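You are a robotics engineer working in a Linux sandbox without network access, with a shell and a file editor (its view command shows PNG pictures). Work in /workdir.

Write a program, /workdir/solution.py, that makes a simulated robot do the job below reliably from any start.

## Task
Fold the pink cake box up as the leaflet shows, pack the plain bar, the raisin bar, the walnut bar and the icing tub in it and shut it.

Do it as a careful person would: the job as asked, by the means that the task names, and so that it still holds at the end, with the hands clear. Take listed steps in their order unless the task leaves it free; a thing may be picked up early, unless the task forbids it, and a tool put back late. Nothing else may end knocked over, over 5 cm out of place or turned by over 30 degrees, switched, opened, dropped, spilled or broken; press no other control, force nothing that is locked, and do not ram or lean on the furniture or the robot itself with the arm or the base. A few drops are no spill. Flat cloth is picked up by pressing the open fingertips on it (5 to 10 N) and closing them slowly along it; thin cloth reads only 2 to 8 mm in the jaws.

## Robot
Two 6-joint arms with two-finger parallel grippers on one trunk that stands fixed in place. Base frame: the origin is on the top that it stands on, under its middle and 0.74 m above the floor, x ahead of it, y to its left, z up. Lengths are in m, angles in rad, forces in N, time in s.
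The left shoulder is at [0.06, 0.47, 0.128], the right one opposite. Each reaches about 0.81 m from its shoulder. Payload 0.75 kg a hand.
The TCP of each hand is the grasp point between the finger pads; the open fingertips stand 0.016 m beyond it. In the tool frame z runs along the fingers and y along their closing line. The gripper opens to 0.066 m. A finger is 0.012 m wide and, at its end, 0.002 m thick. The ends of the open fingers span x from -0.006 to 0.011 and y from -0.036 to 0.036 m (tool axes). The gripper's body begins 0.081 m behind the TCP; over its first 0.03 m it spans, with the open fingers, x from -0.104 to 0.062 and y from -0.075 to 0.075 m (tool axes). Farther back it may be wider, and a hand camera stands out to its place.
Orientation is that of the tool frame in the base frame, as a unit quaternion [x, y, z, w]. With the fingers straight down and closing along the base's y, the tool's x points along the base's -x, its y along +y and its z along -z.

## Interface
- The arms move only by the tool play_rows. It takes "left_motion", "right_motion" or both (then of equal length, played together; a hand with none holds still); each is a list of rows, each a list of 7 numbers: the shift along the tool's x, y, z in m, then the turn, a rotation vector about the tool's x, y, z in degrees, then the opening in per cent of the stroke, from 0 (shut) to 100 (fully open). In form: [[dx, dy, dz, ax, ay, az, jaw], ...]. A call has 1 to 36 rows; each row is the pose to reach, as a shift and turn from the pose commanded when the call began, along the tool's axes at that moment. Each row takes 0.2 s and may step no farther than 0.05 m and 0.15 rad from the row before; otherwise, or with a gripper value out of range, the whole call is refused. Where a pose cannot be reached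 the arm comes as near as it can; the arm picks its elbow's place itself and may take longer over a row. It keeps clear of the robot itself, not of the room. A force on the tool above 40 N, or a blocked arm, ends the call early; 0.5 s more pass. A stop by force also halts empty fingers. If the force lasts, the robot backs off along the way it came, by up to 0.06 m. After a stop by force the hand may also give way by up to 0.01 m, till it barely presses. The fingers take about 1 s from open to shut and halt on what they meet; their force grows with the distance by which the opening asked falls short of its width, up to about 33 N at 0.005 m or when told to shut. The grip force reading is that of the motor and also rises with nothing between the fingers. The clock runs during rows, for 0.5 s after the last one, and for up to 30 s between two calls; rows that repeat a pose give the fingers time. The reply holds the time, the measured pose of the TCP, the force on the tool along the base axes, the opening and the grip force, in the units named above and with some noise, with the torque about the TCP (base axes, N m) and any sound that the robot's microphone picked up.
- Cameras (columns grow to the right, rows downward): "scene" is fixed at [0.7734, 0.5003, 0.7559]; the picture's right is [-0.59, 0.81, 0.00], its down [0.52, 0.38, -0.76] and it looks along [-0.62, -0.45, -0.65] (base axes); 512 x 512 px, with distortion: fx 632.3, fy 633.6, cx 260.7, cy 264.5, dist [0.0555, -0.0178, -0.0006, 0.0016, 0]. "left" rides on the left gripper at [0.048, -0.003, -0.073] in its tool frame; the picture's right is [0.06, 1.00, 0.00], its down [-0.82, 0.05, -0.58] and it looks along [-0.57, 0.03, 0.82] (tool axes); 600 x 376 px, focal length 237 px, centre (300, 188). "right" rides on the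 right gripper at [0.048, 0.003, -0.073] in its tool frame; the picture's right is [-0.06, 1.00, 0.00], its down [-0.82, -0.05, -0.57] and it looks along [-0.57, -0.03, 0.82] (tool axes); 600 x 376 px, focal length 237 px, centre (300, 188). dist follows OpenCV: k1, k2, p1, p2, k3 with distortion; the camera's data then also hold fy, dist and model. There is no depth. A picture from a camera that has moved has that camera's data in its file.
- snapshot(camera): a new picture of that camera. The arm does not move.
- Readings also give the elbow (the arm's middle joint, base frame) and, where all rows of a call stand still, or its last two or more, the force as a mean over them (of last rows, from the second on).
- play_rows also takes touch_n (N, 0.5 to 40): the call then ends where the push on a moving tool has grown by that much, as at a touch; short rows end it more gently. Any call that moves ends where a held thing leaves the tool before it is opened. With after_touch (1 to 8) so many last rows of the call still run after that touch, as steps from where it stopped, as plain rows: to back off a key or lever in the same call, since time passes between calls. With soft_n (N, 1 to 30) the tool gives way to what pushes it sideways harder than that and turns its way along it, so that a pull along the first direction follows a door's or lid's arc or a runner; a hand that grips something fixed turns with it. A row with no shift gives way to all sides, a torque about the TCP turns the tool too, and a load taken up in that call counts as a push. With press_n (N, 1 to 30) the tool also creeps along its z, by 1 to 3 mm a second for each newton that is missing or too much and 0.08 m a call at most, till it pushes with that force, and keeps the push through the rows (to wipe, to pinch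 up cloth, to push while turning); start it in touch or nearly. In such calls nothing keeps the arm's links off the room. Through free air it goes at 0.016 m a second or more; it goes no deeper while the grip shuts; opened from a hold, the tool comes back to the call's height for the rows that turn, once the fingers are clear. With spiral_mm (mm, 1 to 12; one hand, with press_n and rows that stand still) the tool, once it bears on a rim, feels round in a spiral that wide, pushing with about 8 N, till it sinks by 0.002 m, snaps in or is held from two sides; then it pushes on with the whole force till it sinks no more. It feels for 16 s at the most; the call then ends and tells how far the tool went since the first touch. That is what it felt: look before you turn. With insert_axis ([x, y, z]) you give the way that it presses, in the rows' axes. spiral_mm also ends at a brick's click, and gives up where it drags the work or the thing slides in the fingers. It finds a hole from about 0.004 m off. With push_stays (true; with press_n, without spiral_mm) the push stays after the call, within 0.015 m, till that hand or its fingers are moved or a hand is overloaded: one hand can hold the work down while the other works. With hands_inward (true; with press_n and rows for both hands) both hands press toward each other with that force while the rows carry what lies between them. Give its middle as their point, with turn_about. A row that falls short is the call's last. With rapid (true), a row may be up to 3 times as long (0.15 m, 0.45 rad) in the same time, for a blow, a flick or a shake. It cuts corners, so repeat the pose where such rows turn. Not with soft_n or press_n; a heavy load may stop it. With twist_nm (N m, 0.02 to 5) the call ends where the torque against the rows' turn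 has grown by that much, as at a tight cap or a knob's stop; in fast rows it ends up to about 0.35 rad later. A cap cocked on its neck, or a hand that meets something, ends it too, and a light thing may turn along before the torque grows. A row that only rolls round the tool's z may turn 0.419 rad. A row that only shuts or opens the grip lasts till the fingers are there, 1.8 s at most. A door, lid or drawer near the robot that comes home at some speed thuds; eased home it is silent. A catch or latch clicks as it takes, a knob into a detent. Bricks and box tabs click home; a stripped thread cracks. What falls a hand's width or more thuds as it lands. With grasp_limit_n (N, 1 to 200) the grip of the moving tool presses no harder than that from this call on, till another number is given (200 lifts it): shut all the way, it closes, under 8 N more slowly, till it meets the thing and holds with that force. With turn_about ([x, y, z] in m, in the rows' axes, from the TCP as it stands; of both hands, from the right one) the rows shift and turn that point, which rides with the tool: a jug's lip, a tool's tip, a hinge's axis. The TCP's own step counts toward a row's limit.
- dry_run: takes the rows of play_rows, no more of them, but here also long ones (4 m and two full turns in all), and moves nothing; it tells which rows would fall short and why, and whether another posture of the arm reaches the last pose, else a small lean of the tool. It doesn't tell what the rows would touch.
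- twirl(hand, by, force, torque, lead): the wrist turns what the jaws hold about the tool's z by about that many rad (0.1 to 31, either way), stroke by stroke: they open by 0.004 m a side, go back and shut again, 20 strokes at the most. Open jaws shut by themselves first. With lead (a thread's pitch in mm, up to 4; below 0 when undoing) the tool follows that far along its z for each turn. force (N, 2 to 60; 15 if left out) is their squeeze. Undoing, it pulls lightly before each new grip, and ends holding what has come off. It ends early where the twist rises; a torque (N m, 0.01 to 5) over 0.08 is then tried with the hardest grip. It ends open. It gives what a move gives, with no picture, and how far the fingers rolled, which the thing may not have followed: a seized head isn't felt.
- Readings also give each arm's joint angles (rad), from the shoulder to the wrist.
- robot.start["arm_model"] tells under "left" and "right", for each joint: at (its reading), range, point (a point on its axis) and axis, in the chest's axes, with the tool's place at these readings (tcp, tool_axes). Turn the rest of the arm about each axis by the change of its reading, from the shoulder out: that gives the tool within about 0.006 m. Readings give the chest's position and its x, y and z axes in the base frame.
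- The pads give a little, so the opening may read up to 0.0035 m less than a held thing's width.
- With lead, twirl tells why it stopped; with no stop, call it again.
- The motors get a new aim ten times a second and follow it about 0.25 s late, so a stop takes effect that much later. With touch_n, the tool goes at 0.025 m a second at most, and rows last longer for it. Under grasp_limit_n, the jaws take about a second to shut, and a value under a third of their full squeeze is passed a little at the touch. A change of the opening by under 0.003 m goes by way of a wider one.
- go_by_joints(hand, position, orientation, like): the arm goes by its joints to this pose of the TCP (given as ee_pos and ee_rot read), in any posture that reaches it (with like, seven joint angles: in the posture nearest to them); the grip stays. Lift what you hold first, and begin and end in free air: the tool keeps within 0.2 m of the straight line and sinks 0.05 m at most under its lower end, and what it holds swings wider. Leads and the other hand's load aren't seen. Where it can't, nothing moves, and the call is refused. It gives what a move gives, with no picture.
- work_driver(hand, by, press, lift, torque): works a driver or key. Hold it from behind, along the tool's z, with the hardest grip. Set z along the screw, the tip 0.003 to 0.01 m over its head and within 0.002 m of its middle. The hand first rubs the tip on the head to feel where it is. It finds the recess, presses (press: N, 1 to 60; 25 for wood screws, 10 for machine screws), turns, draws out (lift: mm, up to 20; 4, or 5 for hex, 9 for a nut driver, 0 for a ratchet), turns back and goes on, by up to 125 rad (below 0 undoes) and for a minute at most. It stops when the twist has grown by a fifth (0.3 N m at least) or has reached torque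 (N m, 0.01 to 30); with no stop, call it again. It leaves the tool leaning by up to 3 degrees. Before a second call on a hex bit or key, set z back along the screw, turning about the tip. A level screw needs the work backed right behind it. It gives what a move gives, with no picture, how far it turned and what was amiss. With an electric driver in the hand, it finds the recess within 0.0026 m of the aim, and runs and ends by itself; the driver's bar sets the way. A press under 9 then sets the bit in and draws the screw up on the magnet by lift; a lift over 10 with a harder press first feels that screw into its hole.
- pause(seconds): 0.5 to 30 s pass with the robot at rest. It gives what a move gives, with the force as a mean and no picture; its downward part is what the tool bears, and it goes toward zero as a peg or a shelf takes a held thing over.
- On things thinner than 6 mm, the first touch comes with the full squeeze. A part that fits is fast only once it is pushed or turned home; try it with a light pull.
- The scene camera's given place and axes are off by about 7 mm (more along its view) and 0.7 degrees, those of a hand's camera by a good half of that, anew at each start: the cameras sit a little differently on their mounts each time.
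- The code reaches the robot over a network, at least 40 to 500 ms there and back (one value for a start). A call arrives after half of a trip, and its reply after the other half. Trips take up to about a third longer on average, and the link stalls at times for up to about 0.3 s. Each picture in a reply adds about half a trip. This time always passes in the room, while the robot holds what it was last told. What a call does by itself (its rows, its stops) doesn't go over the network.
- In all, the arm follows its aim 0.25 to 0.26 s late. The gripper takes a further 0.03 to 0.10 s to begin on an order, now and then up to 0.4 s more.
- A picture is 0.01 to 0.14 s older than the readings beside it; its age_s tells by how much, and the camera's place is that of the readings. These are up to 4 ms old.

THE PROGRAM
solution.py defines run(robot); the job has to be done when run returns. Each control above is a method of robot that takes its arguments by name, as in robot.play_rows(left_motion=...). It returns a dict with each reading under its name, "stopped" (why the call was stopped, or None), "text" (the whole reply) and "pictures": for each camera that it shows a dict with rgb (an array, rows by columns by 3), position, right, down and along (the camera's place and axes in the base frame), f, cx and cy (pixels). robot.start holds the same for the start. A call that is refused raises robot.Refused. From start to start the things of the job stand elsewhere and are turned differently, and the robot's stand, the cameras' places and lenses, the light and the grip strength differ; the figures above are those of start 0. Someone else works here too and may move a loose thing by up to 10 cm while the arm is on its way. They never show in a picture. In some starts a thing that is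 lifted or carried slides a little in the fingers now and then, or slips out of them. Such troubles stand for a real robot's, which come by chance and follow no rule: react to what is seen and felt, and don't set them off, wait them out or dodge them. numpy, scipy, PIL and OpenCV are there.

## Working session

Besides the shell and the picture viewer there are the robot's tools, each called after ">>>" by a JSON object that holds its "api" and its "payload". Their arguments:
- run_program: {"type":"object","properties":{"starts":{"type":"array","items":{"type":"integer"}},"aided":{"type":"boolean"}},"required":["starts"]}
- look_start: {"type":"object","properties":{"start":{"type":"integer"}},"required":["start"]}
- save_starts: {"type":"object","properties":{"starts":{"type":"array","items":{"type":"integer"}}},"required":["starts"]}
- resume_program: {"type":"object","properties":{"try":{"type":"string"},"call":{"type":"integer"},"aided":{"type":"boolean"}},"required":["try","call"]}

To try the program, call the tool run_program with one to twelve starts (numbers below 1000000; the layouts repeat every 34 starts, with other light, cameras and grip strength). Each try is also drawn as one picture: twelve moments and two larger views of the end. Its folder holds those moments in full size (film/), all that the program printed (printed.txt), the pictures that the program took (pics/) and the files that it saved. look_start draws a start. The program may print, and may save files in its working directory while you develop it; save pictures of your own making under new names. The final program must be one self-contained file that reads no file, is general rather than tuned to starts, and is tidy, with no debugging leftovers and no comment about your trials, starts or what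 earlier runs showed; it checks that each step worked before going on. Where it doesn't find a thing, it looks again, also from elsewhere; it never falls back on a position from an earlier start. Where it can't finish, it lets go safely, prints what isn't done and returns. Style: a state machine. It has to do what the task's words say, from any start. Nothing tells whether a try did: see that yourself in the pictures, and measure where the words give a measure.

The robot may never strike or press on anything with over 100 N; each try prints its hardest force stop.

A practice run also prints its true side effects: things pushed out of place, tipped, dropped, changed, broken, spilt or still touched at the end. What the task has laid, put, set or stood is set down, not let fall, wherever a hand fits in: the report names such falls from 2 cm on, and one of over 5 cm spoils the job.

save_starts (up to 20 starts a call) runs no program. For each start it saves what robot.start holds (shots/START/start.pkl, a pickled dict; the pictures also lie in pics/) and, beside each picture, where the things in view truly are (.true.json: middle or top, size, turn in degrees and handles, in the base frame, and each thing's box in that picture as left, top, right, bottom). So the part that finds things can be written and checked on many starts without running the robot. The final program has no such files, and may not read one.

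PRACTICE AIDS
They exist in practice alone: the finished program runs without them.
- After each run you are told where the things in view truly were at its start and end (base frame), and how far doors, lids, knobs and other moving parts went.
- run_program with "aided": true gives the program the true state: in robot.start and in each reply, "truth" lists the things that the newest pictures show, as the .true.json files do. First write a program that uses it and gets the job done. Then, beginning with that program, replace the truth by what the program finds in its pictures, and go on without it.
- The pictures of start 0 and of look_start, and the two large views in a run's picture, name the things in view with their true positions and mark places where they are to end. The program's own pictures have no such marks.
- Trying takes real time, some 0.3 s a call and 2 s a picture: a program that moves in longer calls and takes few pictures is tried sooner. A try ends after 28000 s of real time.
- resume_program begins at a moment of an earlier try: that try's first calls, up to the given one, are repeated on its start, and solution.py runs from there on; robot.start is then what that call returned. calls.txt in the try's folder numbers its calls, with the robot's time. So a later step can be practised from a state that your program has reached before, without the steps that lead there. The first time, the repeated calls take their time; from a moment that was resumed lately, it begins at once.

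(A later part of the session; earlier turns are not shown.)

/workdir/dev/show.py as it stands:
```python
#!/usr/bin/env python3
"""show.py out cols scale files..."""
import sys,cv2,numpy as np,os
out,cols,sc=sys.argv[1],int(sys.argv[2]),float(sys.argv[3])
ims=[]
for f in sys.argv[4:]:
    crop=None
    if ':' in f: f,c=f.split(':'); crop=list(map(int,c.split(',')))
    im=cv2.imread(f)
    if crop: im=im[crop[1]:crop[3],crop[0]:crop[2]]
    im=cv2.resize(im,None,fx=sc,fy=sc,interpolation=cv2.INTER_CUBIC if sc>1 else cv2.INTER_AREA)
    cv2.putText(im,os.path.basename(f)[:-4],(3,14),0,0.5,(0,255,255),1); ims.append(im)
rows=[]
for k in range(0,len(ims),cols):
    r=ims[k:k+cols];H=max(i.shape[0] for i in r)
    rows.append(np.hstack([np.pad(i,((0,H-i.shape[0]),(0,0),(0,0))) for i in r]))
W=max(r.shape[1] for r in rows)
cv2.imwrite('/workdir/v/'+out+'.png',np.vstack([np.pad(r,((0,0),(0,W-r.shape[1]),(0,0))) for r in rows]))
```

View /workdir/v/shut_a.png

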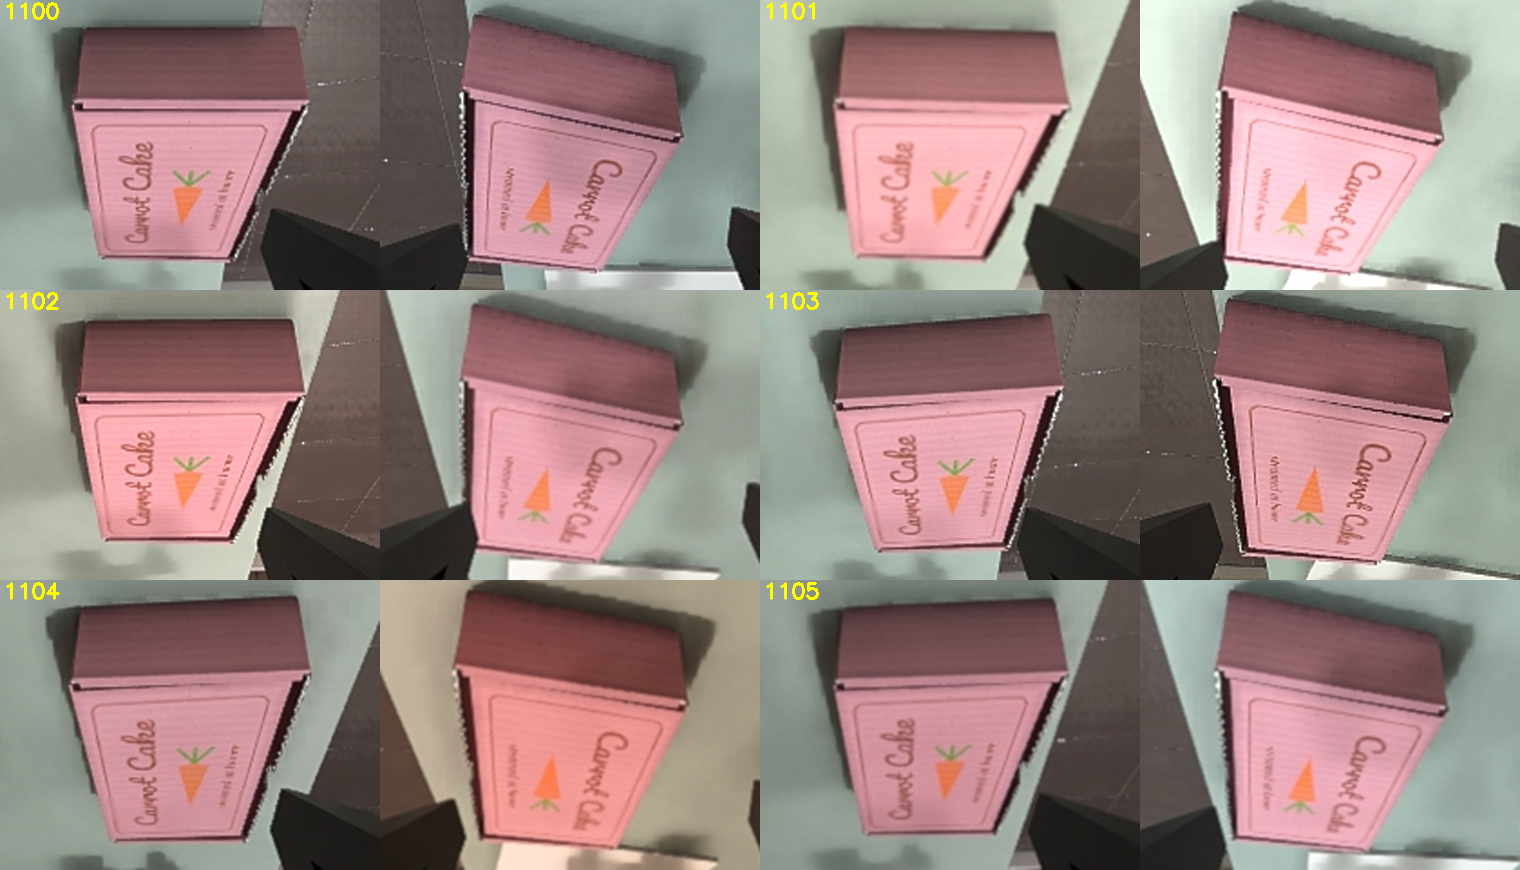

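View /workdir/v/shut_b.png

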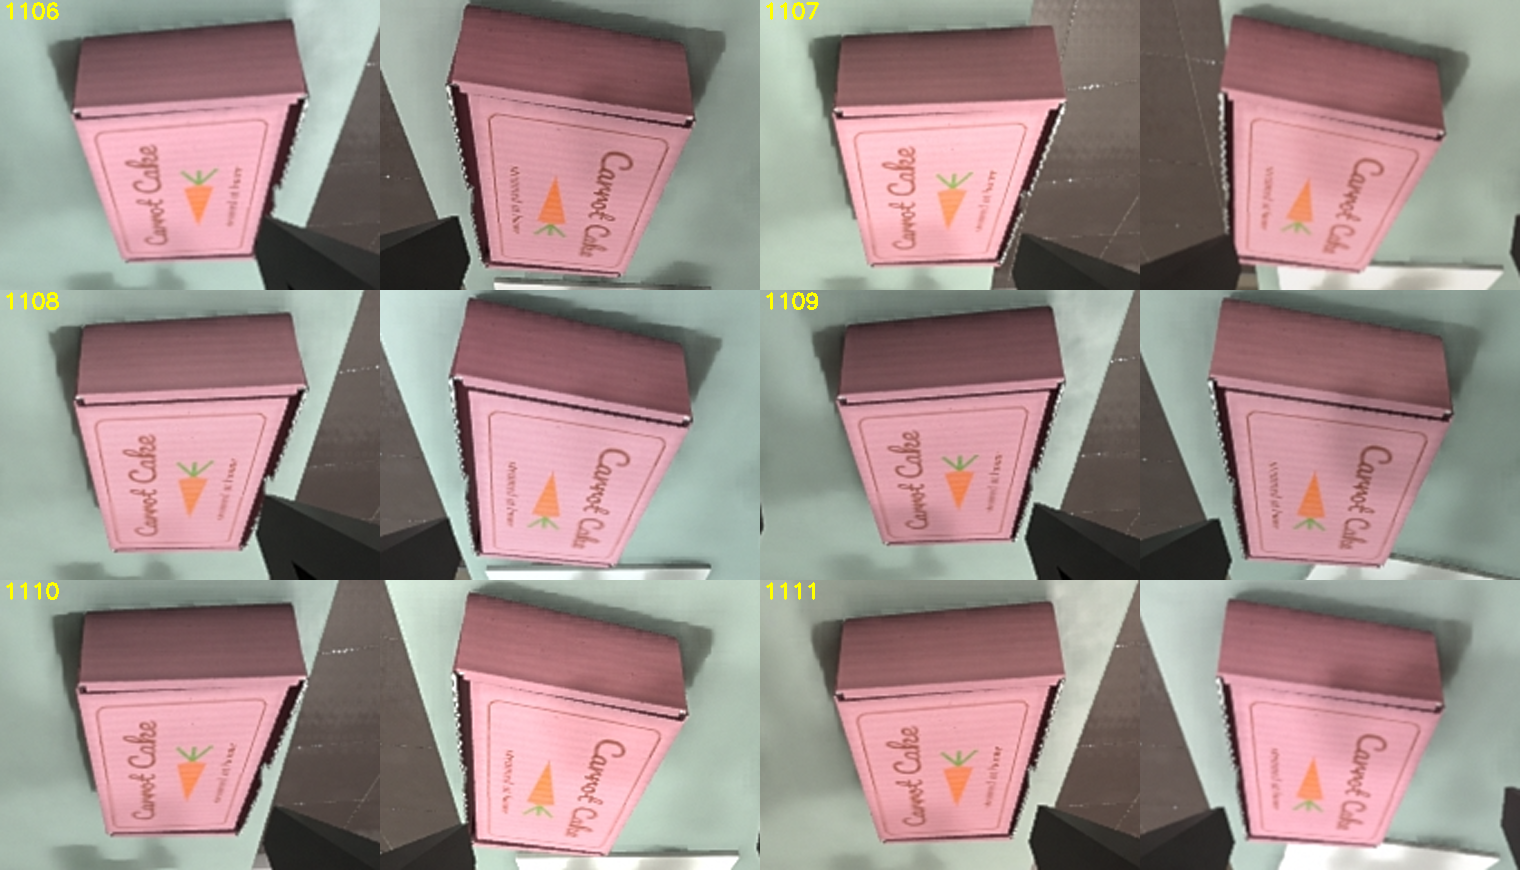

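View /workdir/v/packed.png

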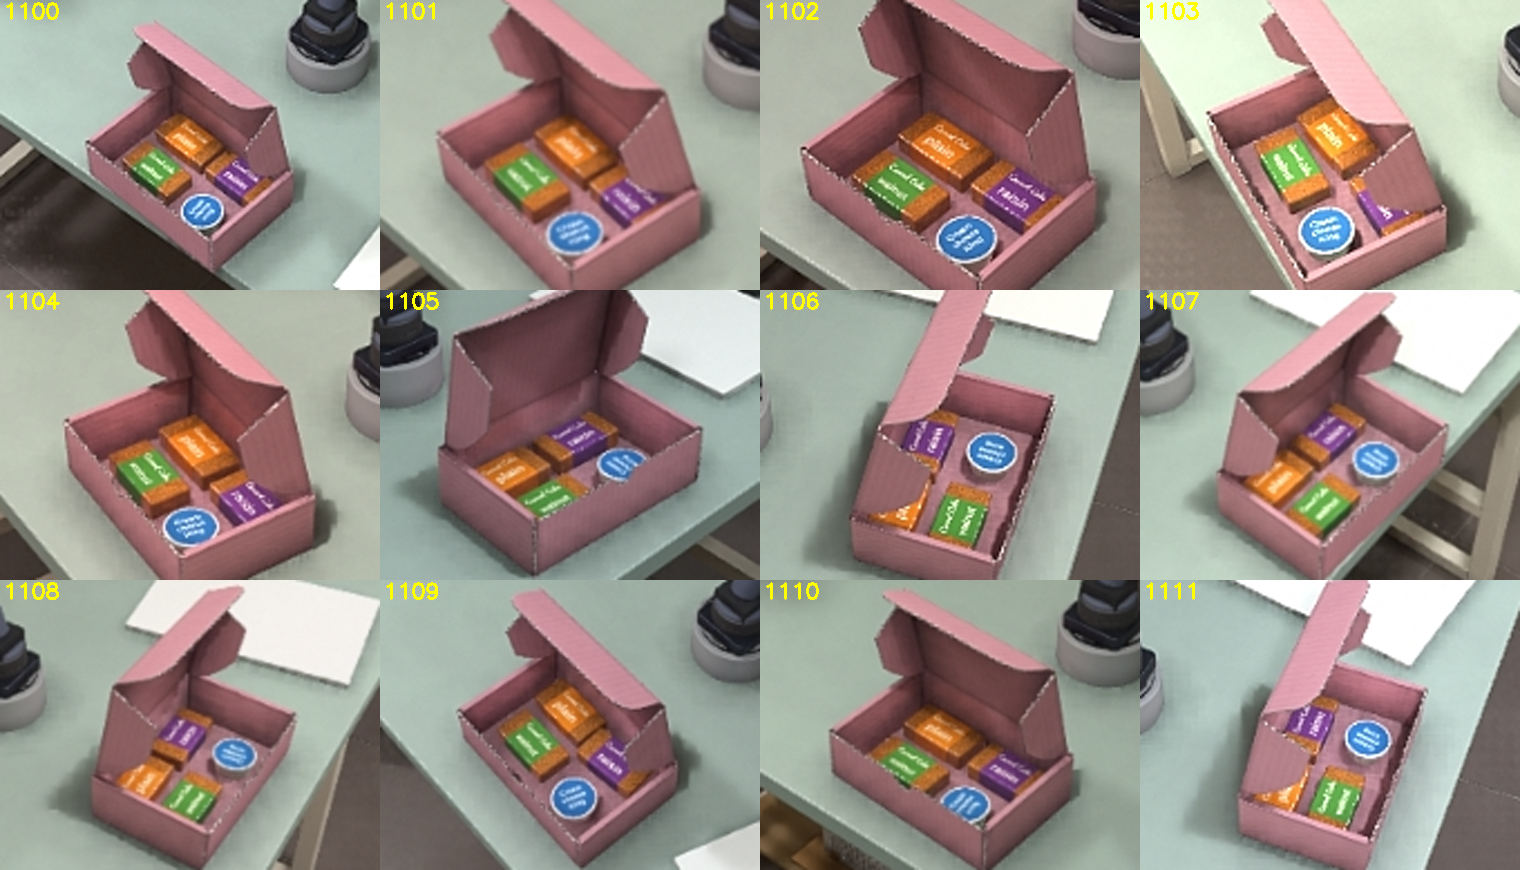

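```bash
cd /workdir; cat runs/051_start1107/printed.txt runs/051_start1110/printed.txt; ls runs/051_start1110/pics/*.png | wc -l; ls runs/051_start1110/pics/*scene.png | xargs -n1 basename | paste -sd' '; ls runs/051_start1107/pics/*.png | xargs -n1 basename | paste -sd' ' | cut -c1-2500; grep -v -E "play_rows|snapshot" runs/051_start1110/calls.txt | paste -sd'|' | cut -c1-1500
```

```text
Trying to pack the walnut bar: stopped in row 16 (left hand): the held thing left the tool; the commanded pose is now the measured one
The box is folded, packed and shut.
The box is folded, packed and shut.
98
000_scene.png 002_scene.png 048_scene.png 073_scene.png 099_scene.png 117_scene.png 142_scene.png 175_scene.png 196_scene.png 217_scene.png 246_scene.png 289_scene.png 336_scene.png 356_scene.png 393_scene.png 427_scene.png 441_scene.png 472_scene.png 502_scene.png 525_scene.png 550_scene.png 570_scene.png 594_scene.png 620_scene.png 660_scene.png
000_left.png 000_right.png 000_scene.png 002_scene.png 005_right.png 007_right.png 010_right.png 012_right.png 015_right.png 017_right.png 020_right.png 022_right.png 027_left.png 029_left.png 032_left.png 034_left.png 037_left.png 039_left.png 042_left.png 044_left.png 047_scene.png 069_right.png 070_left.png 073_scene.png 096_scene.png 115_right.png 116_left.png 119_scene.png 135_right.png 136_left.png 139_scene.png 165_right.png 166_left.png 168_scene.png 211_right.png 212_left.png 214_scene.png 257_right.png 258_left.png 260_scene.png 293_right.png 294_left.png 296_scene.png 305_right.png 306_left.png 308_scene.png 338_right.png 339_left.png 341_scene.png 349_right.png 350_left.png 352_scene.png 380_right.png 381_left.png 383_scene.png 414_right.png 415_left.png 417_scene.png 419_left.png 421_left.png 423_left.png 426_left.png 440_right.png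 441_left.png 444_scene.png 446_left.png 448_left.png 453_left.png 466_right.png 467_left.png 469_scene.png 471_left.png 473_left.png 475_left.png 484_right.png 485_left.png 487_scene.png 489_left.png 491_left.png 493_left.png 495_left.png 497_left.png 511_right.png 512_left.png 514_scene.png 516_left.png 518_left.png 521_left.png 533_right.png 534_left.png 536_scene.png 559_right.png 560_left.png 562_scene.png 599_right.png 600_left.png 602_scene.png
64 179.8 s go_by_joints|81 232.8 s pause|85 249.8 s go_by_joints|120 352.0 s go_by_joints|132 402.8 s pause|136 420.7 s go_by_joints|200 607.1 s pause|221 669.2 s pause|238 704.6 s pause|267 777.8 s pause|283 812.0 s pause|406 1134.6 s pause|418 1164.3 s pause|435 1221.8 s pause|447 1251.1 s pause|548 1497.0 s go_by_joints|563 1538.0 s pause|567 1553.3 s go_by_joints|605 1639.3 s pause
```

```bash
cd /workdir; P=runs/051_start1110/pics; Q=runs/051_start1107/pics; python dev/show.py a 4 0.62 $(for n in 073 099 117 142 175 196 217 246; do echo $P/${n}_scene.png; done) $Q/475_left.png $Q/487_scene.png $Q/489_left.png $Q/495_left.png
```

```text
(no output)
```

View /workdir/v/a.png

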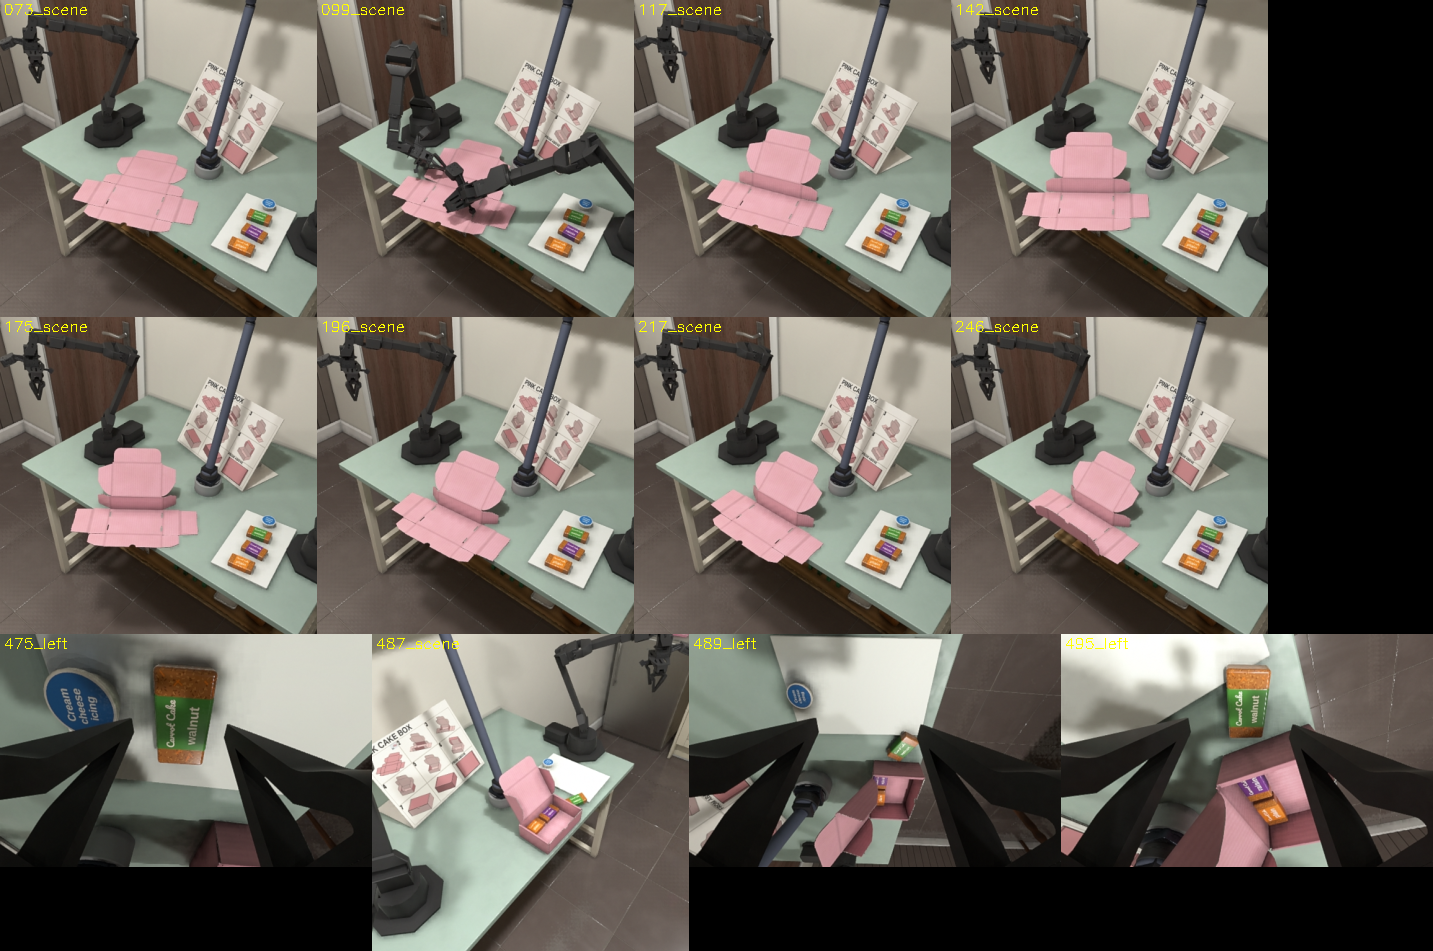

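>>> {"api": "run_program", "payload": {"starts": [1112,1113,1114,1115,1116,1117,1118,1119,1120,1121,1122,1123]}}

```text
start 1112: the program ran to its end; ended at 1277 s after 590 calls; force stops 0; side effects: none; picture: runs/052_start1112/film.png
truly, at the start (base frame, m): pink cake box middle [0.177, -0.124, 0.001], turned 91.0 degrees; plain bar middle [0.229, 0.284, 0.02], turned 103.0 degrees; pink cake box inside top [0.173, -0.124, 0.002], turned 91.0 degrees; raisin bar middle [0.156, 0.283, 0.02], turned 95.0 degrees; walnut bar middle [0.087, 0.258, 0.02], turned 104.0 degrees; icing tub middle [0.018, 0.25, 0.021], turned 100.0 degrees; pink cake box left front ear middle [0.267, -0.242, 0.001], turned to -0.0 degrees (shut 90.0, open 0.0); pink cake box left inner wall middle [0.18, -0.309, 0.001], turned to 0.0 degrees (shut 90.0, open 0.0); pink cake box left wall top middle [0.18, -0.279, 0.001], turned to 0.0 degrees (shut 90.0, open 0.0); small cutting board middle [0.125, 0.27, 0.005], turned 100.0 degrees; pink cake box left outer wall middle [0.179, -0.248, 0.001], turned to 0.0 degrees (shut 90.0, open 0.0); pink cake box front wall middle [0.266, -0.122, 0.001], turned to 0.0 degrees (shut 90.0, open 0.0); pink cake box left back ear middle [0.091, -0.246, 0.001], turned to 0.0 degrees (shut 90.0, open 0.0)
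truly, at the end (base frame, m): 
truly, parts that move: pink cake box left front ear turns from 90 (shut) to 0 (open) degrees: -0 at the start, -34.3 to 153.5 on the way, 89.5 at the end; pink cake box left inner wall turns from 90 (shut) to 0 (open) degrees: 0 at the start, -0.1 to 105.5 on the way, 89.9 at the end; pink cake box left wall top turns from 90 (shut) to 0 (open) degrees: 0 at the start, 0 to 103.9 on the way, 89.3 at the end; pink cake box left outer wall turns from 90 (shut) to 0 (open) degrees: 0 at the start, -0.2 to 90.5 on the way, 89.5 at the end; pink cake box front wall turns from 90 (shut) to 0 (open) degrees: 0 at the start, -0.9 to 151.6 on the way, 88.3 at the end; pink cake box left back ear turns from 90 (shut) to 0 (open) degrees: 0 at the start, -56.7 to 150.6 on the way, 89.5 at the end; pink cake box back wall turns from 90 (shut) to 0 (open) degrees: -0 at the start, -1.3 to 158.3 on the way, 87.7 at the end; pink cake box right outer wall turns from 90 (shut) to 0 (open) degrees: 0 at the start, -0.1 to 90.4 on the way, 89.5 at the end
The box is folded, packed and shut.

start 1113: the program ran to its end; ended at 1257 s after 548 calls; force stops 0; side effects: none; picture: runs/052_start1113/film.png
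truly, at the start (base frame, m): pink cake box middle [0.198, -0.034, 0.001], turned 57.0 degrees; plain bar middle [0.207, 0.276, 0.02], turned 85.0 degrees; pink cake box inside top [0.195, -0.032, 0.002], turned 57.0 degrees; raisin bar middle [0.138, 0.298, 0.02], turned 77.0 degrees; walnut bar middle [0.065, 0.296, 0.02], turned 86.0 degrees; icing tub middle [-0.003, 0.311, 0.021], turned 82.0 degrees; small cutting board middle [0.104, 0.296, 0.005], turned 82.0 degrees; pink cake box right inner wall middle [0.3, 0.121, 0.001], turned to 0.0 degrees (shut 90.0, open 0.0); pink cake box left front ear middle [0.205, -0.183, 0.001], turned to -0.0 degrees (shut 90.0, open 0.0); pink cake box right wall top middle [0.283, 0.096, 0.001], turned to 0.0 degrees (shut 90.0, open 0.0); pink cake box right back ear middle [0.191, 0.115, 0.001], turned to 0.0 degrees (shut 90.0, open 0.0); pink cake box right lid wing middle [0.107, 0.156, 0.001], turned to 0.0 degrees (shut 90.0, open 0.0); pink cake box right outer wall middle [0.266, 0.07, 0.001], turned to 0.0 degrees (shut 90.0, open 0.0)
truly, at the end (base frame, m): 
truly, parts that move: pink cake box right inner wall turns from 90 (shut) to 0 (open) degrees: 0 at the start, 0 to 107 on the way, 89.8 at the end; pink cake box left front ear turns from 90 (shut) to 0 (open) degrees: -0 at the start, -18.2 to 155.1 on the way, 89.5 at the end; pink cake box right wall top turns from 90 (shut) to 0 (open) degrees: 0 at the start, 0 to 103.9 on the way, 89.5 at the end; pink cake box right back ear turns from 90 (shut) to 0 (open) degrees: 0 at the start, -60.7 to 149.7 on the way, 89.5 at the end; pink cake box right lid wing turns from 90 (shut) to 0 (open) degrees: 0 at the start, -26.1 to 156.6 on the way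, 91.6 at the end; pink cake box right outer wall turns from 90 (shut) to 0 (open) degrees: 0 at the start, -0.1 to 90.4 on the way, 89.5 at the end; pink cake box front wall turns from 90 (shut) to 0 (open) degrees: 0 at the start, -0.7 to 145.7 on the way, 86 at the end; pink cake box left outer wall turns from 90 (shut) to 0 (open) degrees: 0 at the start, -0.3 to 90.7 on the way, 89.5 at the end
The box is folded, packed and shut.

start 1114: the program ran to its end; ended at 1193 s after 547 calls; force stops 0; side effects: none; picture: runs/052_start1114/film.png
truly, at the start (base frame, m): pink cake box middle [0.246, -0.083, 0.001], turned 82.0 degrees; plain bar middle [0.284, 0.3, 0.02], turned 91.0 degrees; pink cake box inside top [0.242, -0.082, 0.002], turned 82.0 degrees; raisin bar middle [0.212, 0.315, 0.02], turned 83.0 degrees; walnut bar middle [0.14, 0.305, 0.02], turned 92.0 degrees; icing tub middle [0.071, 0.312, 0.021], turned 88.0 degrees; pink cake box left inner wall middle [0.221, -0.267, 0.001], turned to 0.0 degrees (shut 90.0, open 0.0); pink cake box left front ear middle [0.317, -0.214, 0.001], turned to -0.0 degrees (shut 90.0, open 0.0); pink cake box left wall top middle [0.225, -0.237, 0.001], turned to 0.0 degrees (shut 90.0, open 0.0); small cutting board middle [0.179, 0.309, 0.005], turned 88.0 degrees; pink cake box left outer wall middle [0.23, -0.206, 0.001], turned to 0.0 degrees (shut 90.0, open 0.0); pink cake box left back ear middle [0.143, -0.191, 0.001], turned to 0.0 degrees (shut 90.0, open 0.0); pink cake box front wall middle [0.334, -0.095, 0.001], turned to 0.0 degrees (shut 90.0, open 0.0); pink cake box right inner wall middle [0.271, 0.101, 0.001], turned to 0.0 degrees (shut 90.0, open 0.0)
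truly, at the end (base frame, m): small cutting board middle [0.179, 0.309, 0.005], turned 88.0 degrees
truly, parts that move: pink cake box left inner wall turns from 90 (shut) to 0 (open) degrees: 0 at the start, 0 to 106.6 on the way, 91.5 at the end; pink cake box left front ear turns from 90 (shut) to 0 (open) degrees: -0 at the start, -24.1 to 157.1 on the way, 89.5 at the end; pink cake box left wall top turns from 90 (shut) to 0 (open) degrees: 0 at the start, -0.5 to 103.4 on the way, 87.8 at the end; pink cake box left outer wall turns from 90 (shut) to 0 (open) degrees: 0 at the start, -0.2 to 90.5 on the way, 89.5 at the end; pink cake box left back ear turns from 90 (shut) to 0 (open) degrees: 0 at the start, -53.7 to 156.7 on the way, 89.5 at the end; pink cake box front wall turns from 90 (shut) to 0 (open) degrees: 0 at the start, -0.7 to 147.7 on the way, 86.5 at the end; pink cake box right inner wall turns from 90 (shut) to 0 (open) degrees: 0 at the start, 0 to 105.8 on the way, 90.9 at the end; pink cake box back wall turns from 90 (shut) to 0 (open) degrees: -0 at the start, -1.1 to 157.6 on the way, 86.6 at the end
The box is folded, packed and shut.

start 1115: the program ran to its end; ended at 1284 s after 520 calls; force stops 0; side effects: none; picture: runs/052_start1115/film.png
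truly, at the start (base frame, m): pink cake box middle [0.207, -0.075, 0.001], turned 129.0 degrees; plain bar middle [0.206, 0.252, 0.02], turned 84.0 degrees; pink cake box inside top [0.204, -0.077, 0.002], turned 129.0 degrees; raisin bar middle [0.137, 0.275, 0.02], turned 76.0 degrees; walnut bar middle [0.064, 0.274, 0.02], turned 85.0 degrees; icing tub middle [-0.004, 0.29, 0.021], turned 81.0 degrees; pink cake box front wall middle [0.277, -0.019, 0.001], turned to 0.0 degrees (shut 90.0, open 0.0); pink cake box right front ear middle [0.201, 0.074, 0.001], turned to -0.0 degrees (shut 90.0, open 0.0); pink cake box left front ear middle [0.351, -0.114, 0.001], turned to -0.0 degrees (shut 90.0, open 0.0); pink cake box right outer wall middle [0.13, 0.023, 0.001], turned to 0.0 degrees (shut 90.0, open 0.0); pink cake box left outer wall middle [0.285, -0.172, 0.001], turned to 0.0 degrees (shut 90.0, open 0.0); pink cake box back wall middle [0.137, -0.13, 0.001], turned to -0.0 degrees (shut 90.0, open 0.0); pink cake box right inner wall middle [0.092, 0.071, 0.001], turned to 0.0 degrees (shut 90.0, open 0.0); pink cake box left wall top middle [0.304, -0.196, 0.001], turned to 0.0 degrees (shut 90.0, open 0.0); pink cake box left inner wall middle [0.323, -0.22, 0.001], turned to 0.0 degrees (shut 90.0, open 0.0); pink cake box left back ear middle [0.213, -0.224, 0.001], turned to 0.0 degrees (shut 90.0, open 0.0)
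truly, at the end (base frame, m): 
truly, parts that move: pink cake box front wall turns from 90 (shut) to 0 (open) degrees: 0 at the start, -0.7 to 149.1 on the way, 87.3 at the end; pink cake box right front ear turns from 90 (shut) to 0 (open) degrees: -0 at the start, -27.7 to 153.3 on the way, 89.5 at the end; pink cake box left front ear turns from 90 (shut) to 0 (open) degrees: -0 at the start, -27.7 to 154.2 on the way, 89.5 at the end; pink cake box right outer wall turns from 90 (shut) to 0 (open) degrees: 0 at the start, -0.2 to 90.4 on the way, 89.5 at the end; pink cake box left outer wall turns from 90 (shut) to 0 (open) degrees: 0 at the start, -0.1 to 90.5 on the way, 89.5 at the end; pink cake box back wall turns from 90 (shut) to 0 (open) degrees: -0 at the start, -0.8 to 157.4 on the way, 86.7 at the end; pink cake box right inner wall turns from 90 (shut) to 0 (open) degrees: 0 at the start, 0 to 106.4 on the way, 89.7 at the end; pink cake box left wall top turns from 90 (shut) to 0 (open) degrees: 0 at the start, 0 to 103.3 on the way, 88.4 at the end
Trying to pack the walnut bar: the walnut bar has gone from its place
The box is folded, packed and shut.

start 1116: the program ran to its end; ended at 1256 s after 533 calls; force stops 0; side effects: none; picture: runs/052_start1116/film.png
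truly, at the start (base frame, m): pink cake box middle [0.214, -0.05, 0.001], turned 92.0 degrees; plain bar middle [0.241, 0.295, 0.02], turned 105.0 degrees; pink cake box inside top [0.21, -0.05, 0.002], turned 92.0 degrees; raisin bar middle [0.168, 0.292, 0.02], turned 97.0 degrees; walnut bar middle [0.1, 0.266, 0.02], turned 106.0 degrees; icing tub middle [0.031, 0.257, 0.021], turned 102.0 degrees; pink cake box front wall middle [0.303, -0.047, 0.001], turned to 0.0 degrees (shut 90.0, open 0.0); pink cake box right front ear middle [0.298, 0.074, 0.001], turned to -0.0 degrees (shut 90.0, open 0.0); pink cake box right outer wall middle [0.21, 0.074, 0.001], turned to 0.0 degrees (shut 90.0, open 0.0); pink cake box right wall top middle [0.208, 0.105, 0.001], turned to 0.0 degrees (shut 90.0, open 0.0); pink cake box right inner wall middle [0.207, 0.136, 0.001], turned to 0.0 degrees (shut 90.0, open 0.0); pink cake box back wall middle [0.125, -0.053, 0.001], turned to -0.0 degrees (shut 90.0, open 0.0); pink cake box right back ear middle [0.122, 0.067, 0.001], turned to 0.0 degrees (shut 90.0, open 0.0); pink cake box left front ear middle [0.307, -0.167, 0.001], turned to -0.0 degrees (shut 90.0, open 0.0); pink cake box left outer wall middle [0.219, -0.174, 0.001], turned to 0.0 degrees (shut 90.0, open 0.0); pink cake box left wall top middle [0.22, -0.205, 0.001], turned to 0.0 degrees (shut 90.0, open 0.0)
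truly, at the end (base frame, m): 
truly, parts that move: pink cake box front wall turns from 90 (shut) to 0 (open) degrees: 0 at the start, -0.7 to 150.2 on the way, 87.9 at the end; pink cake box right front ear turns from 90 (shut) to 0 (open) degrees: -0 at the start, -27.9 to 154.7 on the way, 89.5 at the end; pink cake box right outer wall turns from 90 (shut) to 0 (open) degrees: 0 at the start, -0.1 to 90.4 on the way, 89.5 at the end; pink cake box right wall top turns from 90 (shut) to 0 (open) degrees: 0 at the start, 0 to 101.8 on the way, 87.5 at the end; pink cake box right inner wall turns from 90 (shut) to 0 (open) degrees: 0 at the start, 0 to 108.2 on the way, 91.8 at the end; pink cake box back wall turns from 90 (shut) to 0 (open) degrees: -0 at the start, -1.1 to 157.3 on the way, 86.5 at the end; pink cake box right back ear turns from 90 (shut) to 0 (open) degrees: 0 at the start, -58.8 to 146.6 on the way, 89.5 at the end; pink cake box left front ear turns from 90 (shut) to 0 (open) degrees: -0 at the start, -27.9 to 155.2 on the way, 89.5 at the end
The box is folded, packed and shut.

start 1117: the program ran to its end; ended at 1368 s after 549 calls; force stops 0; side effects: none; picture: runs/052_start1117/film.png
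truly, at the start (base frame, m): pink cake box middle [0.231, -0.125, 0.001], turned 67.0 degrees; plain bar middle [0.229, 0.218, 0.02], turned 67.0 degrees; pink cake box inside top [0.227, -0.123, 0.002], turned 67.0 degrees; raisin bar middle [0.17, 0.261, 0.02], turned 59.0 degrees; walnut bar middle [0.1, 0.282, 0.02], turned 68.0 degrees; icing tub middle [0.041, 0.317, 0.021], turned 64.0 degrees; pink cake box right wall top middle [0.293, 0.018, 0.001], turned to 0.0 degrees (shut 90.0, open 0.0); pink cake box right inner wall middle [0.305, 0.046, 0.001], turned to 0.0 degrees (shut 90.0, open 0.0); pink cake box right outer wall middle [0.28, -0.011, 0.001], turned to 0.0 degrees (shut 90.0, open 0.0); pink cake box right back ear middle [0.198, 0.021, 0.001], turned to 0.0 degrees (shut 90.0, open 0.0); pink cake box right front ear middle [0.36, -0.049, 0.001], turned to -0.0 degrees (shut 90.0, open 0.0); pink cake box back wall middle [0.149, -0.089, 0.001], turned to -0.0 degrees (shut 90.0, open 0.0); pink cake box right lid wing middle [0.109, 0.047, 0.001], turned to 0.0 degrees (shut 90.0, open 0.0); pink cake box front wall middle [0.313, -0.16, 0.001], turned to 0.0 degrees (shut 90.0, open 0.0); pink cake box lid middle [0.068, -0.054, 0.001], turned to 0.0 degrees (shut 90.0, open 0.0); pink cake box left outer wall middle [0.181, -0.239, 0.001], turned to 0.0 degrees (shut 90.0, open 0.0)
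truly, at the end (base frame, m): 
truly, parts that move: pink cake box right wall top turns from 90 (shut) to 0 (open) degrees: 0 at the start, 0 to 100.9 on the way, 88.3 at the end; pink cake box right inner wall turns from 90 (shut) to 0 (open) degrees: 0 at the start, 0 to 106.1 on the way, 91 at the end; pink cake box right outer wall turns from 90 (shut) to 0 (open) degrees: 0 at the start, -0.2 to 90.4 on the way, 89.5 at the end; pink cake box right back ear turns from 90 (shut) to 0 (open) degrees: 0 at the start, -58.5 to 152.1 on the way, 89.5 at the end; pink cake box right front ear turns from 90 (shut) to 0 (open) degrees: -0 at the start, -32.2 to 155.5 on the way, 89.5 at the end; pink cake box back wall turns from 90 (shut) to 0 (open) degrees: -0 at the start, -1.1 to 157.3 on the way, 86.8 at the end; pink cake box right lid wing turns from 90 (shut) to 0 (open) degrees: 0 at the start, -38 to 156.7 on the way, 91.5 at the end; pink cake box front wall turns from 90 (shut) to 0 (open) degrees: 0 at the start, -1 to 151.1 on the way, 88.4 at the end
The box is folded, packed and shut.

start 1118: the program ran to its end; ended at 1380 s after 557 calls; force stops 0; side effects: none; picture: runs/052_start1118/film.png
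truly, at the start (base frame, m): pink cake box middle [0.244, -0.124, 0.001], turned 100.0 degrees; plain bar middle [0.27, 0.245, 0.02], turned 85.0 degrees; pink cake box inside top [0.241, -0.125, 0.002], turned 100.0 degrees; raisin bar middle [0.201, 0.267, 0.02], turned 77.0 degrees; walnut bar middle [0.128, 0.266, 0.02], turned 86.0 degrees; icing tub middle [0.06, 0.281, 0.021], turned 82.0 degrees; pink cake box left inner wall middle [0.276, -0.307, 0.001], turned to 0.0 degrees (shut 90.0, open 0.0); pink cake box left wall top middle [0.271, -0.277, 0.001], turned to 0.0 degrees (shut 90.0, open 0.0); pink cake box left front ear middle [0.352, -0.228, 0.001], turned to -0.0 degrees (shut 90.0, open 0.0); pink cake box left outer wall middle [0.266, -0.247, 0.001], turned to 0.0 degrees (shut 90.0, open 0.0); small cutting board middle [0.167, 0.265, 0.005], turned 82.0 degrees; pink cake box left back ear middle [0.178, -0.258, 0.001], turned to 0.0 degrees (shut 90.0, open 0.0); pink cake box front wall middle [0.332, -0.109, 0.001], turned to 0.0 degrees (shut 90.0, open 0.0); pink cake box left lid wing middle [0.085, -0.262, 0.001], turned to 0.0 degrees (shut 90.0, open 0.0); pink cake box right inner wall middle [0.213, 0.059, 0.001], turned to 0.0 degrees (shut 90.0, open 0.0)
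truly, at the end (base frame, m): 
truly, parts that move: pink cake box left inner wall turns from 90 (shut) to 0 (open) degrees: 0 at the start, -0.1 to 104.9 on the way, 91.5 at the end; pink cake box left wall top turns from 90 (shut) to 0 (open) degrees: 0 at the start, 0 to 103.7 on the way, 87.8 at the end; pink cake box left front ear turns from 90 (shut) to 0 (open) degrees: -0 at the start, -29.9 to 155.6 on the way, 89.5 at the end; pink cake box left outer wall turns from 90 (shut) to 0 (open) degrees: 0 at the start, -0.1 to 90.5 on the way, 89.5 at the end; pink cake box left back ear turns from 90 (shut) to 0 (open) degrees: 0 at the start, -48.8 to 148.2 on the way, 89.5 at the end; pink cake box front wall turns from 90 (shut) to 0 (open) degrees: 0 at the start, -1.3 to 150.6 on the way, 88.3 at the end; pink cake box left lid wing turns from 90 (shut) to 0 (open) degrees: 0 at the start, -4 to 156.8 on the way, 91.4 at the end; pink cake box right inner wall turns from 90 (shut) to 0 (open) degrees: 0 at the start, 0 to 107.9 on the way, 90.6 at the end
The box is folded, packed and shut.

start 1119: the program ran to its end; ended at 1359 s after 544 calls; force stops 0; side effects: none; picture: runs/052_start1119/film.png
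truly, at the start (base frame, m): pink cake box middle [0.224, -0.109, 0.001], turned 77.0 degrees; plain bar middle [0.222, 0.269, 0.02], turned 83.0 degrees; pink cake box inside top [0.221, -0.108, 0.002], turned 77.0 degrees; raisin bar middle [0.154, 0.294, 0.02], turned 75.0 degrees; walnut bar middle [0.081, 0.294, 0.02], turned 84.0 degrees; icing tub middle [0.014, 0.311, 0.021], turned 80.0 degrees; pink cake box left front ear middle [0.283, -0.246, 0.001], turned to -0.0 degrees (shut 90.0, open 0.0); pink cake box left inner wall middle [0.183, -0.29, 0.001], turned to 0.0 degrees (shut 90.0, open 0.0); pink cake box left wall top middle [0.19, -0.261, 0.001], turned to 0.0 degrees (shut 90.0, open 0.0); pink cake box left outer wall middle [0.197, -0.231, 0.001], turned to 0.0 degrees (shut 90.0, open 0.0); small cutting board middle [0.12, 0.292, 0.005], turned 80.0 degrees; pink cake box front wall middle [0.311, -0.129, 0.001], turned to 0.0 degrees (shut 90.0, open 0.0); pink cake box left back ear middle [0.112, -0.207, 0.001], turned to 0.0 degrees (shut 90.0, open 0.0)
truly, at the end (base frame, m): 
truly, parts that move: pink cake box left front ear turns from 90 (shut) to 0 (open) degrees: -0 at the start, -36.4 to 153.8 on the way, 89.5 at the end; pink cake box left inner wall turns from 90 (shut) to 0 (open) degrees: 0 at the start, 0 to 106.6 on the way, 91.3 at the end; pink cake box left wall top turns from 90 (shut) to 0 (open) degrees: 0 at the start, -0.3 to 103.8 on the way, 88 at the end; pink cake box left outer wall turns from 90 (shut) to 0 (open) degrees: 0 at the start, -0.2 to 90.5 on the way, 89.5 at the end; pink cake box front wall turns from 90 (shut) to 0 (open) degrees: 0 at the start, -0.9 to 151.9 on the way, 87.9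 at the end; pink cake box left back ear turns from 90 (shut) to 0 (open) degrees: 0 at the start, -49.1 to 149.8 on the way, 89.5 at the end; pink cake box back wall turns from 90 (shut) to 0 (open) degrees: -0 at the start, -0.9 to 157.8 on the way, 87 at the end; pink cake box left lid wing turns from 90 (shut) to 0 (open) degrees: 0 at the start, -4.8 to 157.6 on the way, 91.3 at the end
The box is folded, packed and shut.

start 1120: the program ran to its end; ended at 1233 s after 543 calls; force stops 0; side effects: none; picture: runs/052_start1120/film.png
truly, at the start (base frame, m): pink cake box middle [0.147, -0.031, 0.001], turned 108.0 degrees; plain bar middle [0.205, 0.285, 0.02], turned 93.0 degrees; pink cake box inside top [0.143, -0.033, 0.002], turned 108.0 degrees; raisin bar middle [0.133, 0.297, 0.02], turned 85.0 degrees; walnut bar middle [0.061, 0.285, 0.02], turned 94.0 degrees; icing tub middle [-0.008, 0.289, 0.021], turned 90.0 degrees; pink cake box front wall middle [0.232, -0.004, 0.001], turned to 0.0 degrees (shut 90.0, open 0.0); pink cake box left front ear middle [0.267, -0.119, 0.001], turned to -0.0 degrees (shut 90.0, open 0.0); pink cake box right front ear middle [0.194, 0.11, 0.001], turned to -0.0 degrees (shut 90.0, open 0.0); pink cake box left outer wall middle [0.185, -0.15, 0.001], turned to 0.0 degrees (shut 90.0, open 0.0); pink cake box right outer wall middle [0.109, 0.087, 0.001], turned to 0.0 degrees (shut 90.0, open 0.0); pink cake box left wall top middle [0.194, -0.179, 0.001], turned to 0.0 degrees (shut 90.0, open 0.0); pink cake box right wall top middle [0.099, 0.116, 0.001], turned to 0.0 degrees (shut 90.0, open 0.0); pink cake box left inner wall middle [0.204, -0.208, 0.001], turned to 0.0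 degrees (shut 90.0, open 0.0); pink cake box back wall middle [0.061, -0.059, 0.001], turned to -0.0 degrees (shut 90.0, open 0.0); pink cake box right inner wall middle [0.09, 0.145, 0.001], turned to 0.0 degrees (shut 90.0, open 0.0)
truly, at the end (base frame, m): 
truly, parts that move: pink cake box front wall turns from 90 (shut) to 0 (open) degrees: 0 at the start, -0.9 to 151.8 on the way, 87.7 at the end; pink cake box left front ear turns from 90 (shut) to 0 (open) degrees: -0 at the start, -35.7 to 155.8 on the way, 89.5 at the end; pink cake box right front ear turns from 90 (shut) to 0 (open) degrees: -0 at the start, -35.7 to 152.9 on the way, 89.5 at the end; pink cake box left outer wall turns from 90 (shut) to 0 (open) degrees: 0 at the start, -0.1 to 90.5 on the way, 89.5 at the end; pink cake box right outer wall turns from 90 (shut) to 0 (open) degrees: 0 at the start, -0.6 to 90.4 on the way, 89.5 at the end; pink cake box left wall top turns from 90 (shut) to 0 (open) degrees: 0 at the start, 0 to 103.3 on the way, 88.6 at the end; pink cake box right wall top turns from 90 (shut) to 0 (open) degrees: 0 at the start, 0 to 103.5 on the way, 88.4 at the end; pink cake box left inner wall turns from 90 (shut) to 0 (open) degrees: 0 at the start, 0 to 107.2 on the way, 90.6 at the end
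The box is folded, packed and shut.

start 1121: the program ran to its end; ended at 1326 s after 557 calls; force stops 0; side effects: none; picture: runs/052_start1121/film.png
truly, at the start (base frame, m): pink cake box middle [0.199, -0.048, 0.001], turned 116.0 degrees; plain bar middle [0.25, 0.269, 0.02], turned 82.0 degrees; pink cake box inside top [0.195, -0.05, 0.002], turned 116.0 degrees; raisin bar middle [0.182, 0.295, 0.02], turned 74.0 degrees; walnut bar middle [0.109, 0.297, 0.02], turned 83.0 degrees; icing tub middle [0.042, 0.315, 0.021], turned 79.0 degrees; small cutting board middle [0.148, 0.294, 0.005], turned 79.0 degrees; pink cake box left inner wall middle [0.281, -0.215, 0.001], turned to 0.0 degrees (shut 90.0, open 0.0); pink cake box left wall top middle [0.267, -0.187, 0.001], turned to 0.0 degrees (shut 90.0, open 0.0); pink cake box right front ear middle [0.224, 0.099, 0.001], turned to -0.0 degrees (shut 90.0, open 0.0); pink cake box left outer wall middle [0.254, -0.16, 0.001], turned to 0.0 degrees (shut 90.0, open 0.0); pink cake box left back ear middle [0.173, -0.195, 0.001], turned to 0.0 degrees (shut 90.0, open 0.0); pink cake box left front ear middle [0.331, -0.117, 0.001], turned to -0.0 degrees (shut 90.0, open 0.0); pink cake box right inner wall middle [0.116, 0.118, 0.001], turned to 0.0 degrees (shut 90.0, open 0.0); pink cake box right wall top middle [0.13, 0.091, 0.001], turned to 0.0 degrees (shut 90.0, open 0.0); pink cake box left lid wing middle [0.085, -0.226, 0.001], turned to 0.0 degrees (shut 90.0, open 0.0)
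truly, at the end (base frame, m): small cutting board middle [0.148, 0.294, 0.005], turned 79.0 degrees
truly, parts that move: pink cake box left inner wall turns from 90 (shut) to 0 (open) degrees: 0 at the start, -0.1 to 106 on the way, 90 at the end; pink cake box left wall top turns from 90 (shut) to 0 (open) degrees: 0 at the start, 0 to 102.1 on the way, 89.2 at the end; pink cake box right front ear turns from 90 (shut) to 0 (open) degrees: -0 at the start, -26.1 to 151.7 on the way, 89.5 at the end; pink cake box left outer wall turns from 90 (shut) to 0 (open) degrees: 0 at the start, -0.4 to 90.5 on the way, 89.5 at the end; pink cake box left back ear turns from 90 (shut) to 0 (open) degrees: 0 at the start, -50.8 to 151.8 on the way, 89.5 at the end; pink cake box left front ear turns from 90 (shut) to 0 (open) degrees: -0 at the start, -26.1 to 155.9 on the way, 89.5 at the end; pink cake box right inner wall turns from 90 (shut) to 0 (open) degrees: 0 at the start, 0 to 107.2 on the way, 90.3 at the end; pink cake box right wall top turns from 90 (shut) to 0 (open) degrees: 0 at the start, 0 to 103.7 on the way, 89 at the end
The box is folded, packed and shut.

start 1122: the program ran to its end; ended at 1173 s after 525 calls; force stops 0; side effects: none; picture: runs/052_start1122/film.png
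truly, at the start (base frame, m): pink cake box middle [0.171, -0.036, 0.001], turned 120.0 degrees; plain bar middle [0.255, 0.303, 0.02], turned 97.0 degrees; pink cake box inside top [0.168, -0.038, 0.002], turned 120.0 degrees; raisin bar middle [0.183, 0.31, 0.02], turned 89.0 degrees; walnut bar middle [0.112, 0.293, 0.02], turned 98.0 degrees; icing tub middle [0.042, 0.294, 0.021], turned 94.0 degrees; small cutting board middle [0.15, 0.301, 0.005], turned 94.0 degrees; pink cake box right front ear middle [0.188, 0.112, 0.001], turned to -0.0 degrees (shut 90.0, open 0.0); pink cake box left inner wall middle [0.264, -0.197, 0.001], turned to 0.0 degrees (shut 90.0, open 0.0); pink cake box left wall top middle [0.249, -0.171, 0.001], turned to 0.0 degrees (shut 90.0, open 0.0); pink cake box right inner wall middle [0.079, 0.125, 0.001], turned to 0.0 degrees (shut 90.0, open 0.0); pink cake box right wall top middle [0.094, 0.098, 0.001], turned to 0.0 degrees (shut 90.0, open 0.0); pink cake box left outer wall middle [0.233, -0.144, 0.001], turned to 0.0 degrees (shut 90.0, open 0.0); pink cake box right outer wall middle [0.109, 0.072, 0.001], turned to 0.0 degrees (shut 90.0, open 0.0); pink cake box front wall middle [0.249, 0.008, 0.001], turned to 0.0 degrees (shut 90.0, open 0.0); pink cake box left back ear middle [0.155, -0.185, 0.001], turned to 0.0 degrees (shut 90.0, open 0.0)
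truly, at the end (base frame, m): small cutting board middle [0.15, 0.301, 0.005], turned 94.0 degrees
truly, parts that move: pink cake box right front ear turns from 90 (shut) to 0 (open) degrees: -0 at the start, -27.7 to 156.5 on the way, 89.5 at the end; pink cake box left inner wall turns from 90 (shut) to 0 (open) degrees: 0 at the start, 0 to 106.7 on the way, 89.4 at the end; pink cake box left wall top turns from 90 (shut) to 0 (open) degrees: 0 at the start, 0 to 103.8 on the way, 89.8 at the end; pink cake box right inner wall turns from 90 (shut) to 0 (open) degrees: 0 at the start, 0 to 106.1 on the way, 91.1 at the end; pink cake box right wall top turns from 90 (shut) to 0 (open) degrees: 0 at the start, 0 to 101.6 on the way, 88.2 at the end; pink cake box left outer wall turns from 90 (shut) to 0 (open) degrees: 0 at the start, -0.4 to 90.5 on the way, 89.5 at the end; pink cake box right outer wall turns from 90 (shut) to 0 (open) degrees: 0 at the start, -0.2 to 90.4 on the way, 89.5 at the end; pink cake box front wall turns from 90 (shut) to 0 (open) degrees: 0 at the start, -0.8 to 149.9 on the way, 88 at the end
The box is folded, packed and shut.

start 1123: the program ran to its end; ended at 1390 s after 573 calls; force stops 1, the hardest at 40 N; side effects: none; picture: runs/052_start1123/film.png
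truly, at the start (base frame, m): pink cake box middle [0.206, -0.042, 0.001], turned 68.0 degrees; plain bar middle [0.257, 0.269, 0.02], turned 87.0 degrees; pink cake box inside top [0.202, -0.04, 0.002], turned 68.0 degrees; raisin bar middle [0.187, 0.289, 0.02], turned 79.0 degrees; walnut bar middle [0.114, 0.284, 0.02], turned 88.0 degrees; icing tub middle [0.046, 0.296, 0.021], turned 84.0 degrees; small cutting board middle [0.153, 0.285, 0.005], turned 84.0 degrees; pink cake box left front ear middle [0.241, -0.186, 0.001], turned to -0.0 degrees (shut 90.0, open 0.0); pink cake box left inner wall middle [0.135, -0.213, 0.001], turned to 0.0 degrees (shut 90.0, open 0.0); pink cake box left wall top middle [0.147, -0.185, 0.001], turned to 0.0 degrees (shut 90.0, open 0.0); pink cake box left outer wall middle [0.158, -0.157, 0.001], turned to 0.0 degrees (shut 90.0, open 0.0); pink cake box right inner wall middle [0.277, 0.13, 0.001], turned to 0.0 degrees (shut 90.0, open 0.0)
truly, at the end (base frame, m): small cutting board middle [0.153, 0.285, 0.005], turned 84.0 degrees
truly, parts that move: pink cake box left front ear turns from 90 (shut) to 0 (open) degrees: -0 at the start, -33 to 157.6 on the way, 89.5 at the end; pink cake box left inner wall turns from 90 (shut) to 0 (open) degrees: 0 at the start, 0 to 106.2 on the way, 90.8 at the end; pink cake box left wall top turns from 90 (shut) to 0 (open) degrees: 0 at the start, -0.8 to 103.9 on the way, 88.5 at the end; pink cake box left outer wall turns from 90 (shut) to 0 (open) degrees: 0 at the start, -0.3 to 90.5 on the way, 89.5 at the end; pink cake box right inner wall turns from 90 (shut) to 0 (open) degrees: 0 at the start, 0 to 105.4 on the way, 90.2 at the end; pink cake box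 front wall turns from 90 (shut) to 0 (open) degrees: 0 at the start, -1.3 to 151.2 on the way, 87.8 at the end; pink cake box left back ear turns from 90 (shut) to 0 (open) degrees: 0 at the start, -52.1 to 152.9 on the way, 89.5 at the end; pink cake box back wall turns from 90 (shut) to 0 (open) degrees: -0 at the start, -1.3 to 158.4 on the way, 86.5 at the end
The box is folded, packed and shut.
```

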